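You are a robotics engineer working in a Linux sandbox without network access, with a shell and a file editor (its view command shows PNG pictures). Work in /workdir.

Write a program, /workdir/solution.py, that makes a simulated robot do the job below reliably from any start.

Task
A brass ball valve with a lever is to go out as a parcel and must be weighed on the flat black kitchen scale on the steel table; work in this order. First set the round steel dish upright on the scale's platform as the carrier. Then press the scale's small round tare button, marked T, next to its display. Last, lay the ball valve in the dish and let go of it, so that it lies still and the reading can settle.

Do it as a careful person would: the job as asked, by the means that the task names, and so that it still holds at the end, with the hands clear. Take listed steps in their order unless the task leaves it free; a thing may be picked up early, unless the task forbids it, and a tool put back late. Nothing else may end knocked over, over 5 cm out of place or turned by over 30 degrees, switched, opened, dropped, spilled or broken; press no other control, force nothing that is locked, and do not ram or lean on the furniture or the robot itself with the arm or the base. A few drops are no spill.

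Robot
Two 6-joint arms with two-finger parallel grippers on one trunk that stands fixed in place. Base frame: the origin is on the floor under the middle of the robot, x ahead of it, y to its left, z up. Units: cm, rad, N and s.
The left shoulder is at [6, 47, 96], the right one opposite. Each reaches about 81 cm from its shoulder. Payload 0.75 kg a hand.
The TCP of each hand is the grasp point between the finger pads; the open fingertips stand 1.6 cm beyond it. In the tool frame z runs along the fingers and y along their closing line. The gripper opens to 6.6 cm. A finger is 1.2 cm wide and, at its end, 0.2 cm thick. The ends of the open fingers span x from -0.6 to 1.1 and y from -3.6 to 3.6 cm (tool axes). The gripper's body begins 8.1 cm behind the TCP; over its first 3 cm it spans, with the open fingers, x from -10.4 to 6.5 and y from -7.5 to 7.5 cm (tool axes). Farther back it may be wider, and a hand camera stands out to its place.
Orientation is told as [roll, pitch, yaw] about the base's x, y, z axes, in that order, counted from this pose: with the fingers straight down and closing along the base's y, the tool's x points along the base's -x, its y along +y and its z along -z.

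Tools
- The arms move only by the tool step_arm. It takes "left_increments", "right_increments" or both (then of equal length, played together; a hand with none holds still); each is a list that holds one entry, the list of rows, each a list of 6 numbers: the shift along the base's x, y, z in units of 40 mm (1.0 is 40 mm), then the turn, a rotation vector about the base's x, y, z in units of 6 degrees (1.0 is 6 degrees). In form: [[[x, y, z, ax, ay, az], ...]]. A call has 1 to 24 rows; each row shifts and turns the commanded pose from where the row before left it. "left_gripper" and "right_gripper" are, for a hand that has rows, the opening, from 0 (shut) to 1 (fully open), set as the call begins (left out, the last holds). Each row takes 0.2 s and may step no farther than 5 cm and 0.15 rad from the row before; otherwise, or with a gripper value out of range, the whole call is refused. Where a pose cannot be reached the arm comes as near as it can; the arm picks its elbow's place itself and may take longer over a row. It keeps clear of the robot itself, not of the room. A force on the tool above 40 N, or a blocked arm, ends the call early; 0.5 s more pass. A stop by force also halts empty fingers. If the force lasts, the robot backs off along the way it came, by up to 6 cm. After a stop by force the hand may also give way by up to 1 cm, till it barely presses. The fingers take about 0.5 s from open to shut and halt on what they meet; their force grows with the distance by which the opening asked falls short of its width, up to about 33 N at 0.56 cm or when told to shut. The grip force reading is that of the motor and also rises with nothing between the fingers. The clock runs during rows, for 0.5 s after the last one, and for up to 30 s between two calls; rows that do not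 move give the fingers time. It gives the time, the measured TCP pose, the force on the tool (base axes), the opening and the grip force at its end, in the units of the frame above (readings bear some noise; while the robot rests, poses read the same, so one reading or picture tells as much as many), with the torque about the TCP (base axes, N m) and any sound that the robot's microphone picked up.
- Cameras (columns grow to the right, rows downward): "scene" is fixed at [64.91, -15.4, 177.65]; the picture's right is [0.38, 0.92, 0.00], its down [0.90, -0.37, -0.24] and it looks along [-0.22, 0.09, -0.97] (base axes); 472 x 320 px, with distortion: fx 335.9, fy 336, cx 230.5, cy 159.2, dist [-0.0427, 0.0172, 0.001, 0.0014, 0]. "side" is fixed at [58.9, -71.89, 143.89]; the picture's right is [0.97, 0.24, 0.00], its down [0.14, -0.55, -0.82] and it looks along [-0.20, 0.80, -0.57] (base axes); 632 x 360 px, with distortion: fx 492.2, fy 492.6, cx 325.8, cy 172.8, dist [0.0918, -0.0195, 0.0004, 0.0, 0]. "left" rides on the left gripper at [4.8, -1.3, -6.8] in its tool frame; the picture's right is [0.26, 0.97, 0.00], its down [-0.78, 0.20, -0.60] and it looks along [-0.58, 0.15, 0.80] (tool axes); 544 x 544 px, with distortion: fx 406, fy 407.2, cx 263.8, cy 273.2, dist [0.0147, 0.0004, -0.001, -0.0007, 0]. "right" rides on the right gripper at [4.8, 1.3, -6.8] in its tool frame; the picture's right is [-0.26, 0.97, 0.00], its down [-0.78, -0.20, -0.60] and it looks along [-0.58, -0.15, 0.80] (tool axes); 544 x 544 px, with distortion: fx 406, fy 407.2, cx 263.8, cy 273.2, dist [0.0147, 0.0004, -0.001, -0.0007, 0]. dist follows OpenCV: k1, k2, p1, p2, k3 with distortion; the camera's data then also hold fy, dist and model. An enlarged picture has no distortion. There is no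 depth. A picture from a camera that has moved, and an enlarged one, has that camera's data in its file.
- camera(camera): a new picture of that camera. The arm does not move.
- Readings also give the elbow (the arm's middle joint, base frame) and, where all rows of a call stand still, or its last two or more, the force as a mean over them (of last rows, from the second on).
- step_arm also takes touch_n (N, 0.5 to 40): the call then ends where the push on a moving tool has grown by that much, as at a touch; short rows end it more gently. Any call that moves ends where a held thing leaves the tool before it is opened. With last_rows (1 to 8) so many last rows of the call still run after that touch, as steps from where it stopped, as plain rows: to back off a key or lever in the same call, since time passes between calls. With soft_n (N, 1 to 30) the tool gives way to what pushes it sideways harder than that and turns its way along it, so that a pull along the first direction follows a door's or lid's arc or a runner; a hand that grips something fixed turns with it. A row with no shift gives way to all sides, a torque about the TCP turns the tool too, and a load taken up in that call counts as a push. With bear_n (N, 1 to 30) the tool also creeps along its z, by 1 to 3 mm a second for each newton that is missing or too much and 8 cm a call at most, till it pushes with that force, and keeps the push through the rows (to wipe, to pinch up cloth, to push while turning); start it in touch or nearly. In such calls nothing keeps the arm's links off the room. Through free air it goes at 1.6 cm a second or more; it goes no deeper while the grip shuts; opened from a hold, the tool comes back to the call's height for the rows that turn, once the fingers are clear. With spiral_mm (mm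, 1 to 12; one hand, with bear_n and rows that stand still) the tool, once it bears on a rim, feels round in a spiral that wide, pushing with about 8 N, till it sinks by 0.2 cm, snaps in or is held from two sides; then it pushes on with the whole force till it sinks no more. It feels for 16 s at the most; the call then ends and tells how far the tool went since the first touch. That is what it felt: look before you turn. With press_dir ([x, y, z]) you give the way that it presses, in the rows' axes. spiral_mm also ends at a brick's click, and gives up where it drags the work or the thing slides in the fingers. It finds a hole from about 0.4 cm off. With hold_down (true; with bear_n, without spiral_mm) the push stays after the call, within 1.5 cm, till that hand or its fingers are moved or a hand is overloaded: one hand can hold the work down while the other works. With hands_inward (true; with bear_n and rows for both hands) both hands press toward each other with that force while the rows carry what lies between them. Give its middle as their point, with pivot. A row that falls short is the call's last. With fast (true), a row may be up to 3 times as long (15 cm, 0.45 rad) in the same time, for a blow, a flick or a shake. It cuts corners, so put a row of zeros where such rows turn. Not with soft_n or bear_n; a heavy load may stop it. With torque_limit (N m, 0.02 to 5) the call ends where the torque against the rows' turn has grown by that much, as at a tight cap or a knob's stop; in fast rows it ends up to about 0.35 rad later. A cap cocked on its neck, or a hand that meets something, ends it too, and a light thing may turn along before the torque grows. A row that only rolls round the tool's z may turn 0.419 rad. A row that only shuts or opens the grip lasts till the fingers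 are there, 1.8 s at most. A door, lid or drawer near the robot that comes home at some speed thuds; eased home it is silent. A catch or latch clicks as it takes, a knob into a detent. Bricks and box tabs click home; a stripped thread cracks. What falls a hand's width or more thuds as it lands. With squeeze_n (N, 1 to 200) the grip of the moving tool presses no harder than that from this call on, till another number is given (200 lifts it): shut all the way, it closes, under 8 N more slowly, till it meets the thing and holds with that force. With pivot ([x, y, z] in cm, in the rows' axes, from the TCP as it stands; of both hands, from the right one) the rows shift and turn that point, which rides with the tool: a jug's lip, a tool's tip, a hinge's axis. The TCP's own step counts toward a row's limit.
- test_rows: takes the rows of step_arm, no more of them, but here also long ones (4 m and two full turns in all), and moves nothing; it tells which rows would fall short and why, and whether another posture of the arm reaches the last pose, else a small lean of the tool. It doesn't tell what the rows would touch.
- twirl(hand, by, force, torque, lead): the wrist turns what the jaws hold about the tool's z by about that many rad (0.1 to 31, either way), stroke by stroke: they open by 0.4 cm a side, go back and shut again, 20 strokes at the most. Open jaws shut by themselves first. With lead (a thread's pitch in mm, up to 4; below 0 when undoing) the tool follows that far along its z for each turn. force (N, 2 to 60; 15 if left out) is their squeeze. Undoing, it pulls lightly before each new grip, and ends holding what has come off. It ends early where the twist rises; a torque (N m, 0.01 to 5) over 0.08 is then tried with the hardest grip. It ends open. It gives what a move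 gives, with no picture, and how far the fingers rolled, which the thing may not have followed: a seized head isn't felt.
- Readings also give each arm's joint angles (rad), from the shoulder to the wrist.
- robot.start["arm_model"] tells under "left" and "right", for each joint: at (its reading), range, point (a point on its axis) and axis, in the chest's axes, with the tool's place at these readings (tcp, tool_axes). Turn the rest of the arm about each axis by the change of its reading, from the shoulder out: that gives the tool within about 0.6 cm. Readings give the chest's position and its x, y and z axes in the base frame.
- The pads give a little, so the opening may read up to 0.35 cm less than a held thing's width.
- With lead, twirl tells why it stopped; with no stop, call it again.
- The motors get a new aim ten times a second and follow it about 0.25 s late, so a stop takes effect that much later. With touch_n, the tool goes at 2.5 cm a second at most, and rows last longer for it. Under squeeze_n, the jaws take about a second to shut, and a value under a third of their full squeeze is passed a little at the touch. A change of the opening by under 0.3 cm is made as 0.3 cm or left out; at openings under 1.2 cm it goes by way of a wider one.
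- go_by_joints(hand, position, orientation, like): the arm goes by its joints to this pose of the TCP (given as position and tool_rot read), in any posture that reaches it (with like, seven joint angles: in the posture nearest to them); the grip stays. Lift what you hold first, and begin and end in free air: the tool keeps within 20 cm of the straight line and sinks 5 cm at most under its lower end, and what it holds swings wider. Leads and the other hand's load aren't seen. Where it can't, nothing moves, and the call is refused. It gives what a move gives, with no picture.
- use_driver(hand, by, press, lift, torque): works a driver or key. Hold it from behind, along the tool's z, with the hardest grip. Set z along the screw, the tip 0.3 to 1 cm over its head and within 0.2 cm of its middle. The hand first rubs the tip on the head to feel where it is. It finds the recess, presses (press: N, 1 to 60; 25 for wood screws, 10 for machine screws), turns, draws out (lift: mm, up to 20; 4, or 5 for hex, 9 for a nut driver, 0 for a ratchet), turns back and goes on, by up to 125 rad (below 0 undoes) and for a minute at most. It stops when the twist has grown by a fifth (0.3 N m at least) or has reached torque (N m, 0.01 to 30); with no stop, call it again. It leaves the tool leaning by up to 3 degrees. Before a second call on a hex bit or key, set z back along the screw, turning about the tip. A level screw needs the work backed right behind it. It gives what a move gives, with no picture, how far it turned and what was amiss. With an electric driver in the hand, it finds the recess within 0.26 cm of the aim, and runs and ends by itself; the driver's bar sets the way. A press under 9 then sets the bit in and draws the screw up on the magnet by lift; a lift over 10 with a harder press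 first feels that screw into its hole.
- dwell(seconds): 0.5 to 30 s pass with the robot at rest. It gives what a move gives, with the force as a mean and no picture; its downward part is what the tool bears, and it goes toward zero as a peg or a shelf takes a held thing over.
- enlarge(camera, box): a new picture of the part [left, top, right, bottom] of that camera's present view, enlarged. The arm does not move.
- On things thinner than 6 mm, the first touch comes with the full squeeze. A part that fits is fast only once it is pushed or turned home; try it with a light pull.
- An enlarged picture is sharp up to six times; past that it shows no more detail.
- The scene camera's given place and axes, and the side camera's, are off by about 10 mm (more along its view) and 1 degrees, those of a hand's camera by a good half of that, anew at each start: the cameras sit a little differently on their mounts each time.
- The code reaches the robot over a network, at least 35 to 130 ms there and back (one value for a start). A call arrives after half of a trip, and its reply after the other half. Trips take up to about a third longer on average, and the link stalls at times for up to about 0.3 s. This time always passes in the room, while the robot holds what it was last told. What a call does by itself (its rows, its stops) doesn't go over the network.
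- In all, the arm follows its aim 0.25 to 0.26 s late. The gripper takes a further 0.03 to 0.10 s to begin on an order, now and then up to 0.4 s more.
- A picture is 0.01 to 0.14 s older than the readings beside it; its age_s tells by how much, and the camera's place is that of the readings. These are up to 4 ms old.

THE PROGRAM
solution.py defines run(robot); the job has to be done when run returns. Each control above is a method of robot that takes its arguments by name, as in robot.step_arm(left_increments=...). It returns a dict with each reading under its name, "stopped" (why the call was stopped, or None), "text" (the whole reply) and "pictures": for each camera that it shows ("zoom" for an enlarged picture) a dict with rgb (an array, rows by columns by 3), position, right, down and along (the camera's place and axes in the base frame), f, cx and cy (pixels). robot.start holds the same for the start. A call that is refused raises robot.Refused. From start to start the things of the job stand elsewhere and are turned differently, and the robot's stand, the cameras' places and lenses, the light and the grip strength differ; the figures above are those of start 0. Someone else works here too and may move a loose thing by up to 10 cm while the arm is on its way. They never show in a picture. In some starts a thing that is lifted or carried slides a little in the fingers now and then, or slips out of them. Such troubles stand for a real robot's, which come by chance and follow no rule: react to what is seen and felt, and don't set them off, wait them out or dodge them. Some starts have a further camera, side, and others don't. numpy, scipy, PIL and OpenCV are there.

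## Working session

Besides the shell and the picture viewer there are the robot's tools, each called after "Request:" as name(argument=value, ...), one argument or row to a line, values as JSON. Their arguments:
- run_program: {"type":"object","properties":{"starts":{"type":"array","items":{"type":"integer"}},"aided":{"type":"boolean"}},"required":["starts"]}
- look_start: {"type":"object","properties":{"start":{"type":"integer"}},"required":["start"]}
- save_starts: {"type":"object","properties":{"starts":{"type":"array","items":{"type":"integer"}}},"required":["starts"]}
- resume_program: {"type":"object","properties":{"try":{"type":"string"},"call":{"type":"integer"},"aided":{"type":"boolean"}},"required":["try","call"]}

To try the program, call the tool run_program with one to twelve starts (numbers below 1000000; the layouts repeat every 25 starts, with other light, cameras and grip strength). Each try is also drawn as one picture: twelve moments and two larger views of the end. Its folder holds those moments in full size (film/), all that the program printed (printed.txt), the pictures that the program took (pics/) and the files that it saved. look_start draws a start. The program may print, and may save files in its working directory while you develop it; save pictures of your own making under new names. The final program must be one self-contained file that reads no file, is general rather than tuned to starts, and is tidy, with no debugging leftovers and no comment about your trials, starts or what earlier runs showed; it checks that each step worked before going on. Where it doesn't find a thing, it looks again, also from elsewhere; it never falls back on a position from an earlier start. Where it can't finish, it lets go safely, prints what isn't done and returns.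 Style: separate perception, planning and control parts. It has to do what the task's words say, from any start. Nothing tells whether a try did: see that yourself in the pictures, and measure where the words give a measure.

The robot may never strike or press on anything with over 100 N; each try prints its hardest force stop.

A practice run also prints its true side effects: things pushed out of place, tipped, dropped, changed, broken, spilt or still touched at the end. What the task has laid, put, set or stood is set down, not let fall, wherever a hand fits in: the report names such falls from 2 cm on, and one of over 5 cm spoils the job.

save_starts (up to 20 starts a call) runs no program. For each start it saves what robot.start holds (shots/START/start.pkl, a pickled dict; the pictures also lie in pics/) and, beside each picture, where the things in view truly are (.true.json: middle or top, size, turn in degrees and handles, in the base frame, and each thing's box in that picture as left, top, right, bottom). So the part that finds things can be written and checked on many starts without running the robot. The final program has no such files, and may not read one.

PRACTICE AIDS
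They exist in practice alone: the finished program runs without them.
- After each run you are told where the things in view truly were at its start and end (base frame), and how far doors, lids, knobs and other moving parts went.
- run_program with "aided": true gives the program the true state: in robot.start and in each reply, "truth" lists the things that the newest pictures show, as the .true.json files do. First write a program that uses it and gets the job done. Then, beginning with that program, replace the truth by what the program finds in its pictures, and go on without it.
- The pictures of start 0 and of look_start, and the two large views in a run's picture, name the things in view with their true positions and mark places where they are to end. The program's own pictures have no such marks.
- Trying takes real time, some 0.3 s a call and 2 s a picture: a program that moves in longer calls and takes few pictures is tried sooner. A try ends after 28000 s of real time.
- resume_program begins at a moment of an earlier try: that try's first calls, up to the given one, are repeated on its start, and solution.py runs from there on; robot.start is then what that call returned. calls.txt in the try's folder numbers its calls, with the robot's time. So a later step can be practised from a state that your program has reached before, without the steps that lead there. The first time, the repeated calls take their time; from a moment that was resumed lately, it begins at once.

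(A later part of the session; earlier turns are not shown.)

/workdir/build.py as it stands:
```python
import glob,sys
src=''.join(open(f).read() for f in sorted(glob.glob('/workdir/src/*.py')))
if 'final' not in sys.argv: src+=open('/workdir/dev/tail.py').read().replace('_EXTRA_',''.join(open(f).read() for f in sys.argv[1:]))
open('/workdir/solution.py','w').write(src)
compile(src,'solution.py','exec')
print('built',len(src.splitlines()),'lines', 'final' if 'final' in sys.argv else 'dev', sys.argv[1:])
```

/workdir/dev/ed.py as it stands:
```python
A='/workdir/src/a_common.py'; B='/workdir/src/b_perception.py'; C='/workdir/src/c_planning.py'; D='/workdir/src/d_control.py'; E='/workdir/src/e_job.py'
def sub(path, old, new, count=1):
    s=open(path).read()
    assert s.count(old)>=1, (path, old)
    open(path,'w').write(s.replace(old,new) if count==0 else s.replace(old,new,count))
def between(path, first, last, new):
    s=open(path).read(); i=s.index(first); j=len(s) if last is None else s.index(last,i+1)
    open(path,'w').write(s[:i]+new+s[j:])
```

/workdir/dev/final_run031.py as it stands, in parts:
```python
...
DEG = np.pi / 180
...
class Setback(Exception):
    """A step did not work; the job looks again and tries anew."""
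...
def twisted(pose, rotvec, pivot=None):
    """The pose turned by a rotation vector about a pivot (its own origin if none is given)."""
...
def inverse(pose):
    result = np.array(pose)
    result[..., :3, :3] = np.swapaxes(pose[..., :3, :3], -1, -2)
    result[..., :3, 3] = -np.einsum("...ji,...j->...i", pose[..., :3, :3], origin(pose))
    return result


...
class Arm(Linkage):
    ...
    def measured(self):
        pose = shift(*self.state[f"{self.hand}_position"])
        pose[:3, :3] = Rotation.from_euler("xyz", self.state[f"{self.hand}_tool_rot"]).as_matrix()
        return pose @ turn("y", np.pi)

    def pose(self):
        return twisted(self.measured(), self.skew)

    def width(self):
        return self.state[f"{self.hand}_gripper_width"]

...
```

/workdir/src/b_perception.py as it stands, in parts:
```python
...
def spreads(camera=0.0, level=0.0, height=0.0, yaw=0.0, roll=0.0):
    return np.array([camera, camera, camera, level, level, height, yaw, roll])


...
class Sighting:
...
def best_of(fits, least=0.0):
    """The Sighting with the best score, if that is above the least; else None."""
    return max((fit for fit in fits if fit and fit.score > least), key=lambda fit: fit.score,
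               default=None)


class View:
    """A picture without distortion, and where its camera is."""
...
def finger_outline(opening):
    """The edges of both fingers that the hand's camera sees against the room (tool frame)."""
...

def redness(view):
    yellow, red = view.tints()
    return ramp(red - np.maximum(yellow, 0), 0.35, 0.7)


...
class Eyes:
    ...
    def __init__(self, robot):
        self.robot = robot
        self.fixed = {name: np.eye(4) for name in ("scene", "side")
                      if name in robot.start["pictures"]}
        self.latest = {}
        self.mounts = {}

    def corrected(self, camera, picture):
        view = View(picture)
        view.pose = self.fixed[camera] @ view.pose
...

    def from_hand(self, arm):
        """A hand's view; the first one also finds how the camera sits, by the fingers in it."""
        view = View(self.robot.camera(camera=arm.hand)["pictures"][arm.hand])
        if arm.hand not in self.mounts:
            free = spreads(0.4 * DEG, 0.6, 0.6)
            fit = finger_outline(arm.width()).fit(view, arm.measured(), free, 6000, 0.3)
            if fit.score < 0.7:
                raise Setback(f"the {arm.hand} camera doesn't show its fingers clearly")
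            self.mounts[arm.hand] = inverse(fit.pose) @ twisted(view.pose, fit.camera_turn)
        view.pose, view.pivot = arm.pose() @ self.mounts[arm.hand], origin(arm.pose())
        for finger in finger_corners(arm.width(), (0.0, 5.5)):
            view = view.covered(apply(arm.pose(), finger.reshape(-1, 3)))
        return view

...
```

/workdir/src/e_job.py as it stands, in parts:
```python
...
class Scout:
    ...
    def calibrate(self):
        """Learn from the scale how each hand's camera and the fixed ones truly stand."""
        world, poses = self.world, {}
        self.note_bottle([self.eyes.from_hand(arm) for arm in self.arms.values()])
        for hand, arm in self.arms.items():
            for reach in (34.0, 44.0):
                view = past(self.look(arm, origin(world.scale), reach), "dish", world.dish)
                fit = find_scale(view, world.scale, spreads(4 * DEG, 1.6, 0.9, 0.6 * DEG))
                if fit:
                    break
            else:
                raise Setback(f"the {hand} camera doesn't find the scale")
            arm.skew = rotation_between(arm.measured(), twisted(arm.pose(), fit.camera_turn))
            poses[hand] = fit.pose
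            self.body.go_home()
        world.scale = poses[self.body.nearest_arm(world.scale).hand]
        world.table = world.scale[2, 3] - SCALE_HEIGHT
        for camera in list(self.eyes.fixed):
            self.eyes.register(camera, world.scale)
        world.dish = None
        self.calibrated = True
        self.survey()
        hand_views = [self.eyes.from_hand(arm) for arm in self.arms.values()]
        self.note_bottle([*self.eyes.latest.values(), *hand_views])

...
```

```bash
cd /workdir; python - <<'E'
exec(open('dev/ed.py').read())
sub(B,'''        self.mounts = {}

''','''        self.mounts = {}
        self.proven = set()  # the hands whose camera's mount has been measured

''')
between(B,'''    def from_hand(self, arm):''','''        view.pose, view.pivot = arm.pose() @ self.mounts''','''    def from_hand(self, arm):
        """A hand's view; the first that shows the fingers clearly tells how the camera sits."""
        view = View(self.robot.camera(camera=arm.hand)["pictures"][arm.hand])
        if arm.hand not in self.proven:
            fit = find_fingers(view, arm.measured(), arm.width())
            if fit:
                self.proven.add(arm.hand)
            fit = fit or Sighting(arm.measured(), np.zeros(3), 0.0)
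            self.mounts[arm.hand] = inverse(fit.pose) @ twisted(view.pose, fit.camera_turn)
''')
sub(B,'''def redness(view):''','''def find_fingers(view, tool, opening):
    """The tool near its reading, by the fingers in its own camera's view, or None."""
    searches = (spreads(0.4 * DEG, 0.6, 0.6), 6000), (spreads(0.6 * DEG, 1.0, 1.0), 30000)
    outline = finger_outline(opening)
    return best_of((outline.fit(view, tool, *search, 0.3) for search in searches), 0.7)


def redness(view):''')
sub(E,'''                if fit:
                    break
            else:
                raise Setback(f"the {hand} camera doesn't find the scale")''','''                if fit and hand in self.eyes.proven:
                    break
            else:
                raise Setback(f"the {hand} camera doesn't show its fingers and the scale clearly")''')
E
awk 'length>100{print FILENAME": "FNR}' src/*.py; python build.py
```

```text
built 1883 lines dev []
```

Request:
run_program(
  starts=[679,661,646],
  aided=true,
)

```text
start 679: the program ran to its end; ended at 224 s after 144 calls; force stops 0; side effects: none; picture: runs/041_start679/film.png
truly, at the start (base frame, cm): steel parts dish middle [41.6, -22.7, 87.1], turned -38.0 degrees; kitchen scale pan top [53.8, 11.2, 86.8], turned -90.0 degrees; kitchen scale tare button middle [43.4, 5.7, 86.9], slid to -0.0 (shut 0.0, open 0.2); ball valve middle [58.4, -30.0, 87.2], turned -1.0 degrees; stirring rod middle [50.0, -36.5, 85.3], turned 4.0 degrees; ball valve lever middle [59.9, -30.0, 89.8], turned to 0.0 degrees (shut 90.0, open 0.0); safety goggles middle [44.0, -48.0, 88.7], turned -70.0 degrees; kitchen scale middle [52.0, 11.2, 85.9], turned -90.0 degrees; lab beaker middle [59.8, -50.0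, 89.7], turned 0.0 degrees; washing-up liquid middle [72.0, -32.8, 96.2], turned -90.0 degrees; measuring jug middle [76.5, -45.0, 92.2], turned 0.0 degrees
truly, at the end (base frame, cm): steel parts dish middle [54.5, 11.8, 88.9], turned 0.0 degrees; kitchen scale pan top [53.8, 11.2, 86.8], turned -90.0 degrees; kitchen scale tare button middle [43.4, 5.7, 86.9], slid to -0.0 (shut 0.0, open 0.2); ball valve middle [55.6, 11.7, 90.4], turned 1.0 degrees; safety goggles middle [44.0, -48.0, 88.7], turned -70.0 degrees; stirring rod middle [50.0, -36.5, 85.3], turned 4.0 degrees; ball valve lever middle [57.1, 11.7, 93.0], turned to 0.0 degrees (shut 90.0, open 0.0); kitchen scale middle [52.0, 11.2, 85.9], turned -90.0 degrees; lab beaker middle [59.8, -50.0, 89.7], turned 0.0 degrees
truly, parts that move: kitchen scale tare button slides from 0 (shut) to 2 (open) mm: -0 at the start, -0 to 2 on the way, -0 at the end; ball valve lever turns from 90 (shut) to 0 (open) degrees: 0 at the start, 0 to 0 on the way, 0 at the end
   !! heard 80 click
Done: the valve lies in the dish on the tared scale.
calls 144 clock 224.0 stops 0

start 661: the program ran to its end; ended at 284 s after 162 calls; force stops 0; side effects: none; picture: runs/041_start661/film.png
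truly, at the start (base frame, cm): steel parts dish middle [42.5, -14.9, 87.1], turned -161.0 degrees; kitchen scale pan top [64.8, 8.0, 86.8], turned -90.0 degrees; kitchen scale tare button middle [54.4, 2.5, 86.9], slid to -0.0 (shut 0.0, open 0.2); ball valve middle [60.3, -15.5, 87.2], turned 102.0 degrees; ball valve lever middle [60.0, -14.0, 89.8], turned to 0.0 degrees (shut 90.0, open 0.0); kitchen scale middle [63.0, 8.0, 85.9], turned -90.0 degrees; stirring rod middle [50.0, -46.5, 85.3], turned 4.0 degrees
truly, at the end (base frame, cm): steel parts dish middle [65.0, 8.0, 88.9], turned -132.0 degrees; kitchen scale pan top [64.8, 8.0, 86.8], turned -90.0 degrees; kitchen scale tare button middle [54.4, 2.5, 86.9], slid to -0.0 (shut 0.0, open 0.2); ball valve middle [66.0, 7.6, 90.4], turned -28.0 degrees; stirring rod middle [50.0, -46.5, 85.3], turned 4.0 degrees; safety goggles middle [44.0, -58.0, 88.7], turned -70.0 degrees
truly, parts that move: kitchen scale tare button slides from 0 (shut) to 2 (open) mm: -0 at the start, -0 to 2 on the way, -0 at the end; ball valve lever turns from 90 (shut) to 0 (open) degrees: 0 at the start, 0 to 0 on the way, 0 at the end
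Setback: the left arm was held up: stopped in row 7 (left hand): the held thing left the tool; the commanded pose is now the measured one
   !! heard 102 click
Done: the valve lies in the dish on the tared scale.
calls 162 clock 284.3 stops 1

start 646: the program ran to its end; ended at 286 s after 179 calls; force stops 0; side effects: none; picture: runs/041_start646/film.png
truly, at the start (base frame, cm): steel parts dish middle [40.6, -18.4, 87.1], turned 99.0 degrees; kitchen scale pan top [53.8, 7.4, 86.8], turned -90.0 degrees; kitchen scale tare button middle [43.4, 1.9, 86.9], slid to -0.0 (shut 0.0, open 0.2); ball valve middle [66.2, -8.5, 87.2], turned -12.0 degrees; kitchen scale middle [52.0, 7.4, 85.9], turned -90.0 degrees; stirring rod middle [50.0, -41.5, 85.3], turned 4.0 degrees; ball valve lever middle [67.7, -8.8, 89.8], turned to 0.0 degrees (shut 90.0, open 0.0); safety goggles middle [44.0, -53.0, 88.7], turned -70.0 degrees
truly, at the end (base frame, cm): steel parts dish middle [54.4, 7.3, 88.9], turned 153.0 degrees; kitchen scale pan top [53.8, 7.4, 86.8], turned -90.0 degrees; kitchen scale tare button middle [43.4, 1.9, 86.9], slid to -0.0 (shut 0.0, open 0.2); ball valve middle [55.4, 7.0, 90.4], turned -11.0 degrees; safety goggles middle [44.0, -53.0, 88.7], turned -70.0 degrees; stirring rod middle [50.0, -41.5, 85.3], turned 4.0 degrees; kitchen scale middle [52.0, 7.4, 85.9], turned -90.0 degrees; ball valve lever middle [56.9, 6.7, 93.0], turned to 0.0 degrees (shut 90.0, open 0.0); lab beaker middle [59.8, -55.0, 89.7], turned 0.0 degrees
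truly, parts that move: kitchen scale tare button slides from 0 (shut) to 2 (open) mm: -0 at the start, -0 to 2 on the way, -0 at the end; ball valve lever turns from 90 (shut) to 0 (open) degrees: 0 at the start, 0 to 0 on the way, 0 at the end
Setback: the dish is not where it was seen
   !! heard 114 click
Done: the valve lies in the dish on the tared scale.
calls 179 clock 286.1 stops 0
```

```bash
cd /workdir; sed -n 1,290p src/c_planning.py
```

```text
# ======================================================================================= Planning
# Every pose of a hand gets a strain: well under 1 when it is easy, and rising steeply toward the
# end of the arm's reach, the joints' limits and anything that the hand could touch.

STRAIN_LIMIT = 14.0


@dataclass
class World:
    """Where things are believed to be."""
    table: float = TABLE_HEIGHT
    scale: np.ndarray = None
    dish: np.ndarray = None
    valve: np.ndarray = None
    bottle: np.ndarray = None
    proven_top: tuple = ()  # the least and greatest x and y that are known to be table

    def without(self, name):
        return replace(self, **{name: None})

    def beside_scale(self, pose):
        """How far a place lies outside the scale's edge, and in which direction."""
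        if self.scale is None:
            return np.inf, 0.0
        inner = np.subtract(SCALE_HALF, SCALE_CORNER)
        local = apply(inverse(self.scale), origin(pose))[:2]
        x, y = local - local.clip(-inner, inner)
        return np.hypot(x, y) - SCALE_CORNER, heading(self.scale) + np.arctan2(y, x)

    def frame(self, name):
        return level_frame(getattr(self, name))

    def carried_to(self, name, frame):
        """A carried thing's pose with its level frame here; the valve hangs as it lay."""
        return frame if name == "dish" else frame @ inverse(self.frame(name)) @ self.valve

    def leave_under(self, name, frame):
        """Take a carried thing to have come to rest straight below this frame."""
        if name == "dish":
            self.dish = self.dish_rests(frame)[0]
        else:
            self.valve = self.carried_to(name, level_frame(frame))
            self.valve[2, 3] = self.valve_height(frame)

    def prove_top(self):
        """Take the box round the three things, wherever they have rested, to be table."""
        corners = np.concatenate([apply(self.scale, slab(((-11.0, 8.5), (11.0, 8.5)), 0, 0)),
                                  circle(origin(self.dish), DISH_RIM, 4),
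                                  circle(origin(self.valve), VALVE_HALF, 4)])[:, :2]
        corners = np.array([*corners, *self.proven_top])
        self.proven_top = corners.min(0), corners.max(0)

    def dish_is_placed(self, tolerance):
        return bool(distance(self.dish, self.scale @ shift(*PAN)) < tolerance)

    def valve_is_in_dish(self):
        return self.valve is not None and distance(self.valve, self.dish) < 4.0

    def valve_is_in_the_way(self):
        """Whether the valve lies in the dish, on the scale or against it."""
        balls, radius = thing_balls("valve")
        over = abs(apply(inverse(self.scale) @ self.valve, balls)[:, :2]) - radius < SCALE_HALF
        return self.valve_is_in_dish() or over.all(1).any()

    def dish_rests(self, pose):
        """How the dish may rest about here: on the table, on the scale or leaning on its edge."""
        beside, outward = self.beside_scale(pose)
        lean = np.arctan2(SCALE_HEIGHT, DISH_FOOT + np.clip(beside, 0.7, DISH_FOOT))
        aslant = shift(0, 0, DISH_FOOT * np.sin(lean)) @ turn("z", outward) @ turn("y", lean)
        rests = ((beside > 1.5, np.eye(4)), (beside < 2.5, shift(0, 0, SCALE_HEIGHT)),
                 (-1.8 < beside < 6.5, aslant))
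        return [shift(*origin(pose)[:2], self.table) @ rest for likely, rest in rests if likely]

    def valve_height(self, pose):
        """The height of the valve's bore when it rests at this place."""
        if self.dish is not None and distance(pose, self.dish) < DISH_FLOOR:
            return self.dish[2, 3] + DISH_FLOOR_HEIGHT + VALVE_BORE_HEIGHT
        return self.table + SCALE_HEIGHT * (self.beside_scale(pose)[0] < 0) + VALVE_BORE_HEIGHT

    def gap(self, points):
        return np.minimum(self.gap_to_supports(points), self.gap_to_things(points))

    def gap_to_supports(self, points, allowance=0.0):
        """The gap to table and scale; the allowance counts in full only over their tops."""
        gap = points[..., 2] - self.table + allowance
        if self.scale is not None:
            local = apply(inverse(self.scale), points)
            outside = np.maximum(abs(local[..., :2]) - SCALE_HALF + SCALE_CORNER, 0)
            beside, above = np.linalg.norm(outside, axis=-1) - SCALE_CORNER, local[..., 2]
            over = np.where(above > 0, np.hypot(beside.clip(0), above), 3 * above)
            gap = np.minimum(gap, np.maximum(over + allowance, beside + 0.4 * allowance))
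        return gap

    def gap_to_things(self, points):
        gap = np.full(points.shape[:-1], np.inf)
        if self.dish is not None:
            local = apply(inverse(self.dish), points)
            section = np.stack([np.linalg.norm(local[..., :2], axis=-1), local[..., 2]], -1)
            gap = np.minimum(gap, gap_to_bar(section, (6.1, 0.3), (7.2, DISH_HEIGHT), 0.2))
        if self.valve is not None:
            gap = np.minimum(gap, gap_to_valve(apply(inverse(self.valve), points)))
        if self.bottle is not None:
            local = apply(inverse(self.bottle), points)
            local[..., 2] -= local[..., 2].clip(0, BOTTLE_HEIGHT - 1)
            half = BOTTLE_HALF[0] - BOTTLE_HALF[1]
            gap = np.minimum(gap, gap_to_bar(local, (-half, 0, 0), (half, 0, 0), BOTTLE_HALF[1]))
        return gap


def gap_to_bar(points, first, second, radius):
    points, axis = points - first, np.subtract(second, first)
    share = (points @ axis / (axis @ axis)).clip(0, 1)
    return np.linalg.norm(points - share[..., None] * axis, axis=-1) - radius


def gap_to_lever(points):
    return gap_to_bar(points, (0, 0, 2.8), (3.7, 0, 3.1), 0.8)


def gap_to_valve(points):
    return np.minimum(gap_to_bar(points, (-3.1, 0, 0), (3.1, 0, 0), 1.6), gap_to_lever(points))


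def body_balls(opening):
    """Centres and radii of balls round the fingers' roots, the rail, the camera and the wrist."""
    balls = [(0, side * (opening / 2 + 0.7), -6.0, 1.8) for side in (-1, 1)]
    balls += [(x, y, -9.2, 1.2) for x in (-1.5, 1.5) for y in (-6.4, -3.6, 3.6, 6.4)]
    balls += [(5.2, y, -7.5, 1.2) for y in (-1.4, 0.0, 1.4)]
    balls += [(0, 0, -10.5, 3.3), (-7.8, 0, -11.0, 3.2), (0, 0, -15.5, 3.5), (0, 0, -21.0, 4.5)]
    return np.array(balls)[:, :3], np.array(balls)[:, 3]


def hand_balls(opening):
    """The hand as balls in the tool frame: centres, radii, and how near the table each may come."""
    fingers = finger_corners(opening, (0.0, 1.5, 3.0, 5.0))
    allowance = np.broadcast_to(np.array([1.5, 0.9, 0.3, 0.0])[:, None, None], fingers.shape[:-1])
    centres, radii = body_balls(opening)
    return (np.concatenate([fingers.reshape(-1, 3), centres]),
            np.r_[np.zeros(allowance.size), radii], np.r_[allowance.ravel(), 0 * radii])


def thing_balls(name):
    """The dish or the valve as centres and radii of balls in its own frame."""
    if name == "dish":
        rims = [circle((0, 0, DISH_HEIGHT - 0.3), DISH_RIM - 0.3, 16), circle((0, 0, 0.3), 5.9, 16)]
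        return np.concatenate(rims), 0.3
    return np.array([(-3.0, 0, 0), (0, 0, 0), (3.0, 0, 0), (3.0, 0, 2.0)]), VALVE_RADIUS


class Linkage:
    """An arm's geometry. The joints: waist, shoulder, elbow, forearm roll, wrist bend and roll."""
    UPPER_ARM, FOREARM, HAND = 30.585, 30.005, 19.97

    def __init__(self, shoulder):
        self.shoulder = np.asarray(shoulder, float)
        self.skew = np.zeros(3)  # the turn from the tool's axes as they read to the true ones

    def as_read(self, tool):
        return twisted(tool, -self.skew)

    def stretch(self, reading):
        return np.linalg.norm(apply(reading, (0, 0, -self.HAND)) - self.shoulder, axis=-1)

    def bearing(self, pose):
        offset = origin(pose) - self.shoulder
        return np.arctan2(offset[..., 1], offset[..., 0])

    def joints(self, reading):
        a, b = self.UPPER_ARM, self.FOREARM
        x, y, z = np.moveaxis(apply(reading, (0, 0, -self.HAND)) - self.shoulder, -1, 0)
        span = self.stretch(reading).clip(5.0, a + b - 0.01)
        waist = np.arctan2(y, x)
        slope = np.arctan2(z, np.hypot(x, y))
        shoulder = slope + np.arccos((a * a + span ** 2 - b * b) / (2 * a * span))
        elbow = np.arccos((span ** 2 - a * a - b * b) / (2 * a * b))
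        wrist = turn("y", shoulder - elbow) @ turn("z", -waist) @ reading @ turn("y", -np.pi / 2)
        return np.stack([waist, shoulder, elbow, np.arctan2(wrist[..., 1, 0], -wrist[..., 2, 0]),
                         np.arccos(wrist[..., 0, 0].clip(-1, 1)),
                         np.arctan2(wrist[..., 0, 1], wrist[..., 0, 2])], -1)

    def reading(self, joints):
        waist, shoulder, elbow, forearm, bend, roll = np.moveaxis(joints, -1, 0)
        return (shift(*self.shoulder) @ turn("z", waist) @ turn("y", -shoulder)
                @ shift(self.UPPER_ARM, 0, 0) @ turn("y", elbow) @ shift(self.FOREARM, 0, 0)
                @ turn("x", forearm) @ turn("y", bend) @ turn("x", roll) @ shift(self.HAND, 0, 0)
                @ turn("y", np.pi / 2))

    def strain(self, tool):
        reading = self.as_read(tool)
        stretch = self.stretch(reading)
        _, _, _, forearm, bend, roll = np.moveaxis(self.joints(reading), -1, 0)
        return (barrier(stretch - 56.2, 0.7) + barrier(30 - stretch, 2.0)
                + barrier(0.36 - bend, 0.06) + barrier(bend - 1.98, 0.06)
                + barrier(abs(forearm) - 1.6, 0.15) + barrier(abs(roll) - 2.5, 0.14))


def barrier(excess, width):
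    return np.exp(np.minimum(excess / width, 12.0))


def strain(arm, world, tools, opening, margin=0.0, load=None):
    """The strain of tool poses; margin is extra room to keep, load the Grip on a carried thing."""
    flat = tools.reshape(-1, 4, 4)
    total = arm.strain(flat)
    centres, radii, allowance = hand_balls(opening)
    reachable = np.flatnonzero(total < 20 * STRAIN_LIMIT)
    for part in (reachable[first:first + 4000] for first in range(0, len(reachable), 4000)):
        points = apply(flat[part], centres).reshape(-1, 3)
        gap = np.minimum(world.gap_to_supports(points, np.tile(allowance, len(part))),
                         world.gap_to_things(points)).reshape(-1, len(radii)) - radii
        total[part] += barrier(1.2 + margin - gap.min(1), 0.5)
        if load is not None:
            balls, radius = thing_balls(load.name)
            points = apply(flat[part] @ inverse(load.hold), balls).reshape(-1, 3)
            gap = world.gap(points).reshape(-1, len(balls)) - radius
            total[part] += barrier(load.room - gap.min(1), 0.25)
    return total.reshape(tools.shape[:-2])


@dataclass
class Grip:
    """A way to hold a thing; the tool's poses are given in the thing's level frame."""
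    name: str
    take: np.ndarray  # as the fingers shut
    lift: np.ndarray  # as the thing leaves its support
    hold: np.ndarray  # when the thing, sagging a little or lined up by the pads, hangs level
    opening: float  # on the way in
    width: tuple  # the least and most that the shut fingers may read
    room: float  # to be kept round the carried thing, which may slide down or droop
    doubt: float  # how much less it is liked than the best of grips

    def raised(self, tool, final=False):
        """The tool's pose as it carries the thing above this one; the valve has a rim to clear."""
        extra = DISH_DEPTH - 0.3 if final and self.name == "valve" else 0.4
        return shift(0, 0, self.room + extra) @ tool

    @property
    def release(self):
        """The opening on the way out, when the thing lies midway between the fingers."""
        return min(self.opening, NARROW_OPENING)


def dish_grips(dish):
    """Grips on the dish's wall; some slant along it to gain reach, and let it hang lower."""
    as_it_rests, grips = inverse(level_frame(dish)) @ dish, []
    for angle, roll, slant in zip(*grid(np.arange(0, 360, 15), (-90, 90), (0, -28, 28))):
        slanted = slant != 0
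        take, hold = (turn("z", angle * DEG) @ shift(-7.0, 0, height)
                      @ leaning(0, lean * DEG, roll * DEG)
                      @ turn("y", slant * DEG) @ shift(-0.35, 0, 0)
                      for height, lean in ((3.35, 15), (3.35 + 0.5 * slanted, 19)))
        grips.append(Grip("dish", as_it_rests @ take, as_it_rests @ hold, hold, 4.2, (0.08, 0.9),
                          2.8, 3.0 * slanted))
    return grips


def valve_grips(valve, plain=False):
    """Grips across the valve's body or a nut that keep off its lever.

    Unless plain, some are narrow, some take just the end of a nut to gain reach, and some are
    askew: their pads line the valve up as they shut. On its side, the valve offers only the nut
    away from the lever, and droops in the fingers.
    """
    upright, styles = is_upright(valve), [(FULL_OPENING, 0)]
    places = [(-2.95, 0.0), (0.0, 1.5), (2.95, 1.5)] if upright else [(-2.65, 0.0)]
    if not plain:
        places += [(-3.85, 3.0), (3.85, 3.0)] if upright else [(-3.85, 3.0)]
        styles += [(NARROW_OPENING, 0)]
        styles += [(FULL_OPENING, askew) for askew in (-30, -20, -10, 10, 20, 30)]
    into_valve, grips = inverse(valve) @ level_frame(valve), []
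    for (place, doubt), (opening, askew) in itertools.product(places, styles):
        at_end = abs(place) > 3.0
        if abs(askew) > 20 and (at_end or not place):
            continue
        width = 2 * (VALVE_FLAT if place else VALVE_RADIUS)
        fingers = finger_corners(width + 0.2, np.arange(6.0)).reshape(-1, 3)
        centres, radii = body_balls(width)
        ways = [np.pi * (place > 0)] if at_end else [0, np.pi]
        for way, lean in zip(*grid(ways, np.arange(49 * at_end, 58, 7) * DEG)):
            take, hold = (shift(place, 0, 0) @ leaning(way + angle, lean) @ shift(-0.25, 0, -0.6)
                          for angle in (askew * DEG, 0.0))
            tools = into_valve @ np.stack([take, hold])
            if (gap_to_lever(apply(tools, fingers)).min() > 0.3
                    and (gap_to_valve(apply(tools, centres)) - radii).min() > 1.6):
                extra = lean ** 2 + 0.5 * (FULL_OPENING - opening) + (askew / 13) ** 2
                grips.append(Grip("valve", take, take, hold, opening, (2.1, 3.8),
                                  2.1 if upright else 4.6, doubt + extra))
    return grips
```

```bash
cd /workdir; sed -n 290,550p src/c_planning.py
```

```text
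    return grips


def grips_for(name, pose, plain=False):
    return dish_grips(pose) if name == "dish" else valve_grips(pose, plain)


def backed_off(tool):
    """The pose from which the open fingers go in, and to which they come out."""
    return shift(0, 0, 1.8) @ tool @ shift(0, 0, -5.0)


def handling_strain(arm, world, grip, places, taking=False, final=False):
    """The strain of taking a thing at these places, or of setting it down there."""
    tools = places @ (grip.take if taking else grip.hold)
    poses = np.stack([tools, grip.raised(tools, final), backed_off(tools)])
    return strain(arm, world, poses, grip.opening if taking else grip.release).max(0)


def final_places(world, name):
    """Where the thing may end, and how much less each place is liked than the very middle."""
    yaws = np.arange(0, 360, 10) * DEG
    if name == "dish":
        return shift(*apply(world.scale, PAN)) @ turn("z", yaws), 0 * yaws
    yaw, along, across = grid(yaws, (-0.9, 0.0, 0.9), (-1.2, 0.0, 1.2))
    middle = shift(*origin(world.dish)[:2], world.valve_height(world.dish))
    return middle @ turn("z", yaw) @ shift(along, across, 0), 1.5 * along ** 2 + 0.5 * across ** 2


def spare_places(arms, world, name):
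    """Free places on the table where one hand can leave a thing for the other, with their doubt."""
    low, high = world.proven_top
    x, y = grid(*(np.arange(first + 4.0, last - 4.0, 2.0) for first, last in zip(low, high)))
    places = shift(x, y, world.table + VALVE_BORE_HEIGHT * (name == "valve"))
    places = (places[:, None] @ turn("z", np.arange(0, 360, 15) * DEG)).reshape(-1, 4, 4)
    balls, radius = thing_balls(name)
    points, others = apply(places, balls), replace(world.without(name), table=-np.inf)
    room = others.gap(points).min(1) - radius
    overhang = np.maximum(low - points[..., :2], points[..., :2] - high).max((1, 2)) + radius
    doubt = barrier(2.0 - room, 0.8) + barrier(overhang - 2.0, 1.2)
    if name == "valve":  # it rolls if it falls, so it is best kept well inside the table's edge
        doubt += 0.15 * (overhang + 8.0).clip(0)
    farness = np.max([distance(places, shift(*arm.shoulder)) for arm in arms.values()], 0)
    chosen = [index for index in np.argsort(farness + 3 * doubt) if room[index] > 1.2][:1000]
    return places[chosen], doubt[chosen]


@dataclass
class Transfer:
    hand: str
    grip: Grip
    place: np.ndarray
    final: bool
    cost: float


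class TransferPlanner:
    """Chooses hand, grip and place that bring a thing to its goal, or where another hand can.

    With aside, the thing is only put out of the way.
    """
    RELAY_COST = 5.0

    def __init__(self, arms, world, name, aside=False):
        self.arms, self.world, self.name, self.aside = arms, world.without(name), name, aside
        self.pose = getattr(world, name)
        self.as_set_down = world.carried_to(name, np.eye(4))
        self.finals, self.final_doubt = final_places(world, name)
        self.spares, self.spare_doubt = spare_places(arms, world, name)

    def costs(self, hand, grip, places, taking=False, final=False):
        cost = handling_strain(self.arms[hand], self.world, grip, places, taking, final)
        return np.where(cost < STRAIN_LIMIT, cost, np.inf)

    def swing(self, hand, grip, places):
        """The cost of carrying to these places, by the way and by the roll of the wrist."""
        arm = self.arms[hand]
        first, last = (arm.joints(arm.as_read(tools))[..., 5]
                       for tools in (level_frame(self.pose) @ grip.lift, places @ grip.hold))
        roll = abs(last - first)
        return np.where(roll < 3.2, 0.2 * roll + 0.02 * distance(self.pose, places), np.inf)

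    def finish(self, hand, grip, onward=False):
        cost = self.costs(hand, grip, self.finals, final=True) + self.final_doubt
        cost += 0.0 if onward else self.swing(hand, grip, self.finals)
        return Transfer(hand, grip, self.finals[cost.argmin()], True, cost.min())

    def onward(self):
        """For each spare place, the least cost of going on from there to the goal."""
        onward = np.full(len(self.spares), 2 * STRAIN_LIMIT if self.aside else np.inf)
        grips = grips_for(self.name, self.as_set_down, plain=True)
        for hand, grip in itertools.product(self.arms, grips):
            rest = grip.doubt + self.finish(hand, grip, onward=True).cost
            better = onward > rest
            onward[better] = np.minimum(
                onward[better], rest + self.costs(hand, grip, self.spares[better], taking=True))
        return onward

    def relay(self, hand, grip):
        rest = self.onward + self.spare_doubt + self.swing(hand, grip, self.spares)
        useful = np.argsort(rest)[:max(1, np.isfinite(rest).sum())]
        cost = self.RELAY_COST + rest[useful] + self.costs(hand, grip, self.spares[useful])
        return Transfer(hand, grip, self.spares[useful[cost.argmin()]], False, cost.min())

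    def plan(self, favourite=None):
        """The best transfer from where the thing is, or None; its cost is that of the taking."""
        takes = [(grip.doubt + float(self.costs(hand, grip, level_frame(self.pose), taking=True)),
                  hand, grip) for hand in self.arms for grip in grips_for(self.name, self.pose)]
        takes.sort(key=lambda take: take[0])
        ways = [] if self.aside else [(self.finish, 0.0)]
        ways += [(self.relay, self.RELAY_COST)] if len(self.spares) else []
        best, least = None, np.inf
        for (way, floor), (cost, hand, grip) in itertools.product(ways, takes):
            bonus = 1.5 * (hand == favourite)
            if cost + floor - bonus < least:
                transfer = way(hand, grip)
                if cost + transfer.cost - bonus < least:
                    best, least = replace(transfer, cost=cost), cost + transfer.cost - bonus
        return best


FINGERTIP = shift(-0.47, 0, -1.567)  # the tool's pose, seen from the tip of the shut fingers


@dataclass
class Spin:
    """A push of the shut fingers that swings the valve round on its foot."""
    hand: str
    path: np.ndarray  # tool poses in the valve's level frame; the first is clear of the valve
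    cost: float  # of the push and of taking the valve afterward


def valve_pushes():
    """Contacts on the valve's nuts and ends (x inward), and the poses that pushes lead it through.

    The valve turns about a point beyond its middle, the farther out the less leverage a push has.
    """
    contacts = [shift(x, side * VALVE_FLAT, -0.2) @ turn("z", -side * np.pi / 2)
                for x in (-3.3, 3.3) for side in (-1, 1)]
    contacts += [turn("z", end) @ shift(-VALVE_HALF, 0, -0.2) for end in (0, np.pi)]
    pushes = []
    for contact, slant in itertools.product(contacts, (-35 * DEG, 0.0, 35 * DEG)):
        force = (contact @ turn("z", slant))[:3, 0]
        leverage = np.cross(origin(contact), force)[2]
        if abs(leverage) > 2.0:
            centre = shift(*np.cross((0, 0, VALVE_DRAG_RADIUS ** 2 / leverage), force))
            for arc in np.sign(leverage) * np.arange(25, 90, 15) * DEG:
                swing = turn("z", np.linspace(0, arc, 6))
                pushes.append((contact, centre @ swing @ inverse(centre)))
    return map(np.array, zip(*pushes))


def taking_outlook(arms, world, places):
    """The cost of taking the valve at these places, rising gently where it is out of reach."""
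    others = world.without("valve")
    cost = np.min([grip.doubt + handling_strain(arm, others, grip, places, taking=True)
                   for arm in arms.values() for grip in valve_grips(world.valve)], 0)
    return np.minimum(cost, 8.0) + 4.0 * np.log(np.maximum(cost / 8.0, 1.0))


def plan_spin(arms, world):
    """The push that best turns the valve to where a hand can take it, or None."""
    frame, others = level_frame(world.valve), world.without("valve")
    contacts, motions = valve_pushes()
    outlook = taking_outlook(arms, world, frame @ motions[:, -2:]).mean(1)
    outlook += 0.5 * abs(heading(motions[:, -1]))

    push, way, lean = grid(range(len(contacts)), np.arange(-30, 31, 10) * DEG,
                           np.r_[25:50:8, 52:59:2] * DEG)
    frames = frame @ motions[push][:, [0, *range(6)]]
    tips = frames @ contacts[push, None] @ shift(np.r_[-2.2, [-0.3] * 6], 0, 0)
    into_valve = inverse(frames @ inverse(frame) @ world.valve)
    fingers = finger_corners(0.0, np.arange(6.0)).reshape(-1, 3)
    spins = []
    for hand, arm in arms.items():
        direction = arm.bearing(frame) + way
        axes = leaning(direction, lean)[:, None]
        tools = shift(*np.moveaxis(origin(tips), -1, 0)) @ axes @ FINGERTIP
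        entry = np.stack([tools[:, 0], backed_off(tools[:, 0])], 1)
        cost = np.c_[strain(arm, world, entry, 0.0), strain(arm, others, tools, 0.0)].max(1)
        facing = np.cos(heading(tips) - direction[:, None]).min(1)
        lever = gap_to_lever(apply(into_valve @ tools, fingers)).min((1, 2))
        cost[(cost > STRAIN_LIMIT) | (facing < 0.25) | (lever < 0.4)] = np.inf
        cost = 0.5 * cost + outlook[push] + way ** 2
        spins.append(Spin(hand, inverse(frame) @ tools[cost.argmin()], cost.min()))
    best = min(spins, key=lambda spin: spin.cost)
    return best if np.isfinite(best.cost) else None


def plan_handling(arms, world, name, aside=False, favourite=None):
    """The Transfer to make next, a Spin where the valve lies too awkwardly for one, or None."""
    transfer = TransferPlanner(arms, world, name, aside).plan(favourite)
    if name == "valve" and (not transfer or transfer.cost > 6.0):
        spin = plan_spin(arms, world)
        if spin and (not transfer or spin.cost + 1.0 < min(transfer.cost, 9.0)):
            return spin
    return transfer


def plan_press(arms, world):
    """The hand and the tool's pose with the shut fingers' tip on the tare button."""
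    options = []
    for hand, arm in arms.items():
        button = world.scale @ shift(*BUTTON)
        way, lean = grid(np.arange(-60, 61, 15) * DEG, np.arange(0, 41, 5) * DEG)
        tools = shift(*origin(button)) @ leaning(arm.bearing(button) + way, lean) @ FINGERTIP
        cost = strain(arm, world, np.stack([tools, shift(0, 0, 4.0) @ tools]), 0.0).max(0)
        cost += 0.3 * way ** 2 + 4 * lean ** 2
        options.append((cost.min(), hand, tools[cost.argmin()]))
    cost, hand, tool = min(options, key=lambda option: option[0])
    if cost > STRAIN_LIMIT:
        raise Setback("no hand reaches the tare button")
    return hand, tool


def plan_viewpoint(arm, world, mount, target, reach, like=None):
    """A tool pose from which the camera sees a point from about reach cm, above the fingertips."""
    way, lean, factor = grid(np.arange(-90, 91, 15) * DEG, np.arange(-20, 46, 5) * DEG,
                             (1, 1.2, 1.5, 1.9))
    place = shift(*target)
    in_tool = apply(mount, np.outer(reach * factor, (-0.03, -0.19, 0.98)))
    tools = place @ leaning(arm.bearing(place) + way, lean) @ shift(*-in_tool.T)
    cost = strain(arm, world, tools, FULL_OPENING, margin=2.5) + 2 * (factor - 1) + 1.5 * lean ** 2
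    sight = np.linspace(origin(tools @ mount), target, 14, axis=1)
    cost += barrier(2.0 - World(bottle=world.bottle).gap_to_things(sight[:, :-4]).min(1), 1.0)
    cost += 0.4 * (abs(way) if like is None else angle_between(like, tools))
    if cost.min() > STRAIN_LIMIT:
        raise Setback("no place to look from")
    return tools[cost.argmin()]


def plan_route(arm, world, start, goal, opening, load=None):
    """Tool poses to pass on the way to a goal. A carried thing stays level and low."""
    random = np.random.default_rng(0)
    steps = np.linspace(0, 1, 13)[1:]
    margin = 0.0 if load else 1.0
    ends = strain(arm, world, np.stack([start, goal]), opening, margin, load)
    for stops, count in ((1, 300), (2, 1500)):
        boldness = np.linspace(0, 1, count)[:, None, None]
        vias = blend(start, goal, np.sort(random.uniform(0.1, 0.9, (count, stops))))
        vias[..., :3, 3] += boldness * random.normal((0, 0, 2), (10, 10, 4), (count, stops, 3))
        tilt = 0.0 if load else 0.3
        twists = boldness * random.normal(0, (tilt, tilt, 0.9 * stops), (count, stops, 3))
        knots = np.array([(start, *between, goal) for between in twisted(vias, twists)])
        paths = blend(knots[:, :-1, None], knots[:, 1:, None], steps).reshape(count, -1, 4, 4)
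        strains = strain(arm, world, paths, opening, margin, load)
        legs = (np.linalg.norm(np.diff(origin(knots), axis=1), axis=-1)
                + 10 * angle_between(knots[:, :-1], knots[:, 1:]))
        rise = paths[..., 2, 3] - min(start[2, 3], goal[2, 3])
        effort = strains + (0.5 * rise if load else 0.0)
        cost = ((1 + effort.reshape(count, stops + 1, -1).mean(-1)) * legs).sum(1)
        cost[strains.max(1) > max(STRAIN_LIMIT / 2, 1.3 * ends.max())] = np.inf
        if np.isfinite(cost.min()):
            return list(knots[cost.argmin(), 1:])
    raise Setback("no free way for the hand")
```

```bash
cd /workdir; python build.py final; cp solution.py dev/final_run042.py; cp -r src src_run042; python -m pyflakes solution.py 2>&1 | head; tail -5 solution.py
```

```text
built 1789 lines final ['final']
python3.13: No module named pyflakes
        arm.feel_down(shift(0, 0, -1.5) @ tool, 0.6)


def run(robot):
    Job(robot).run()
```

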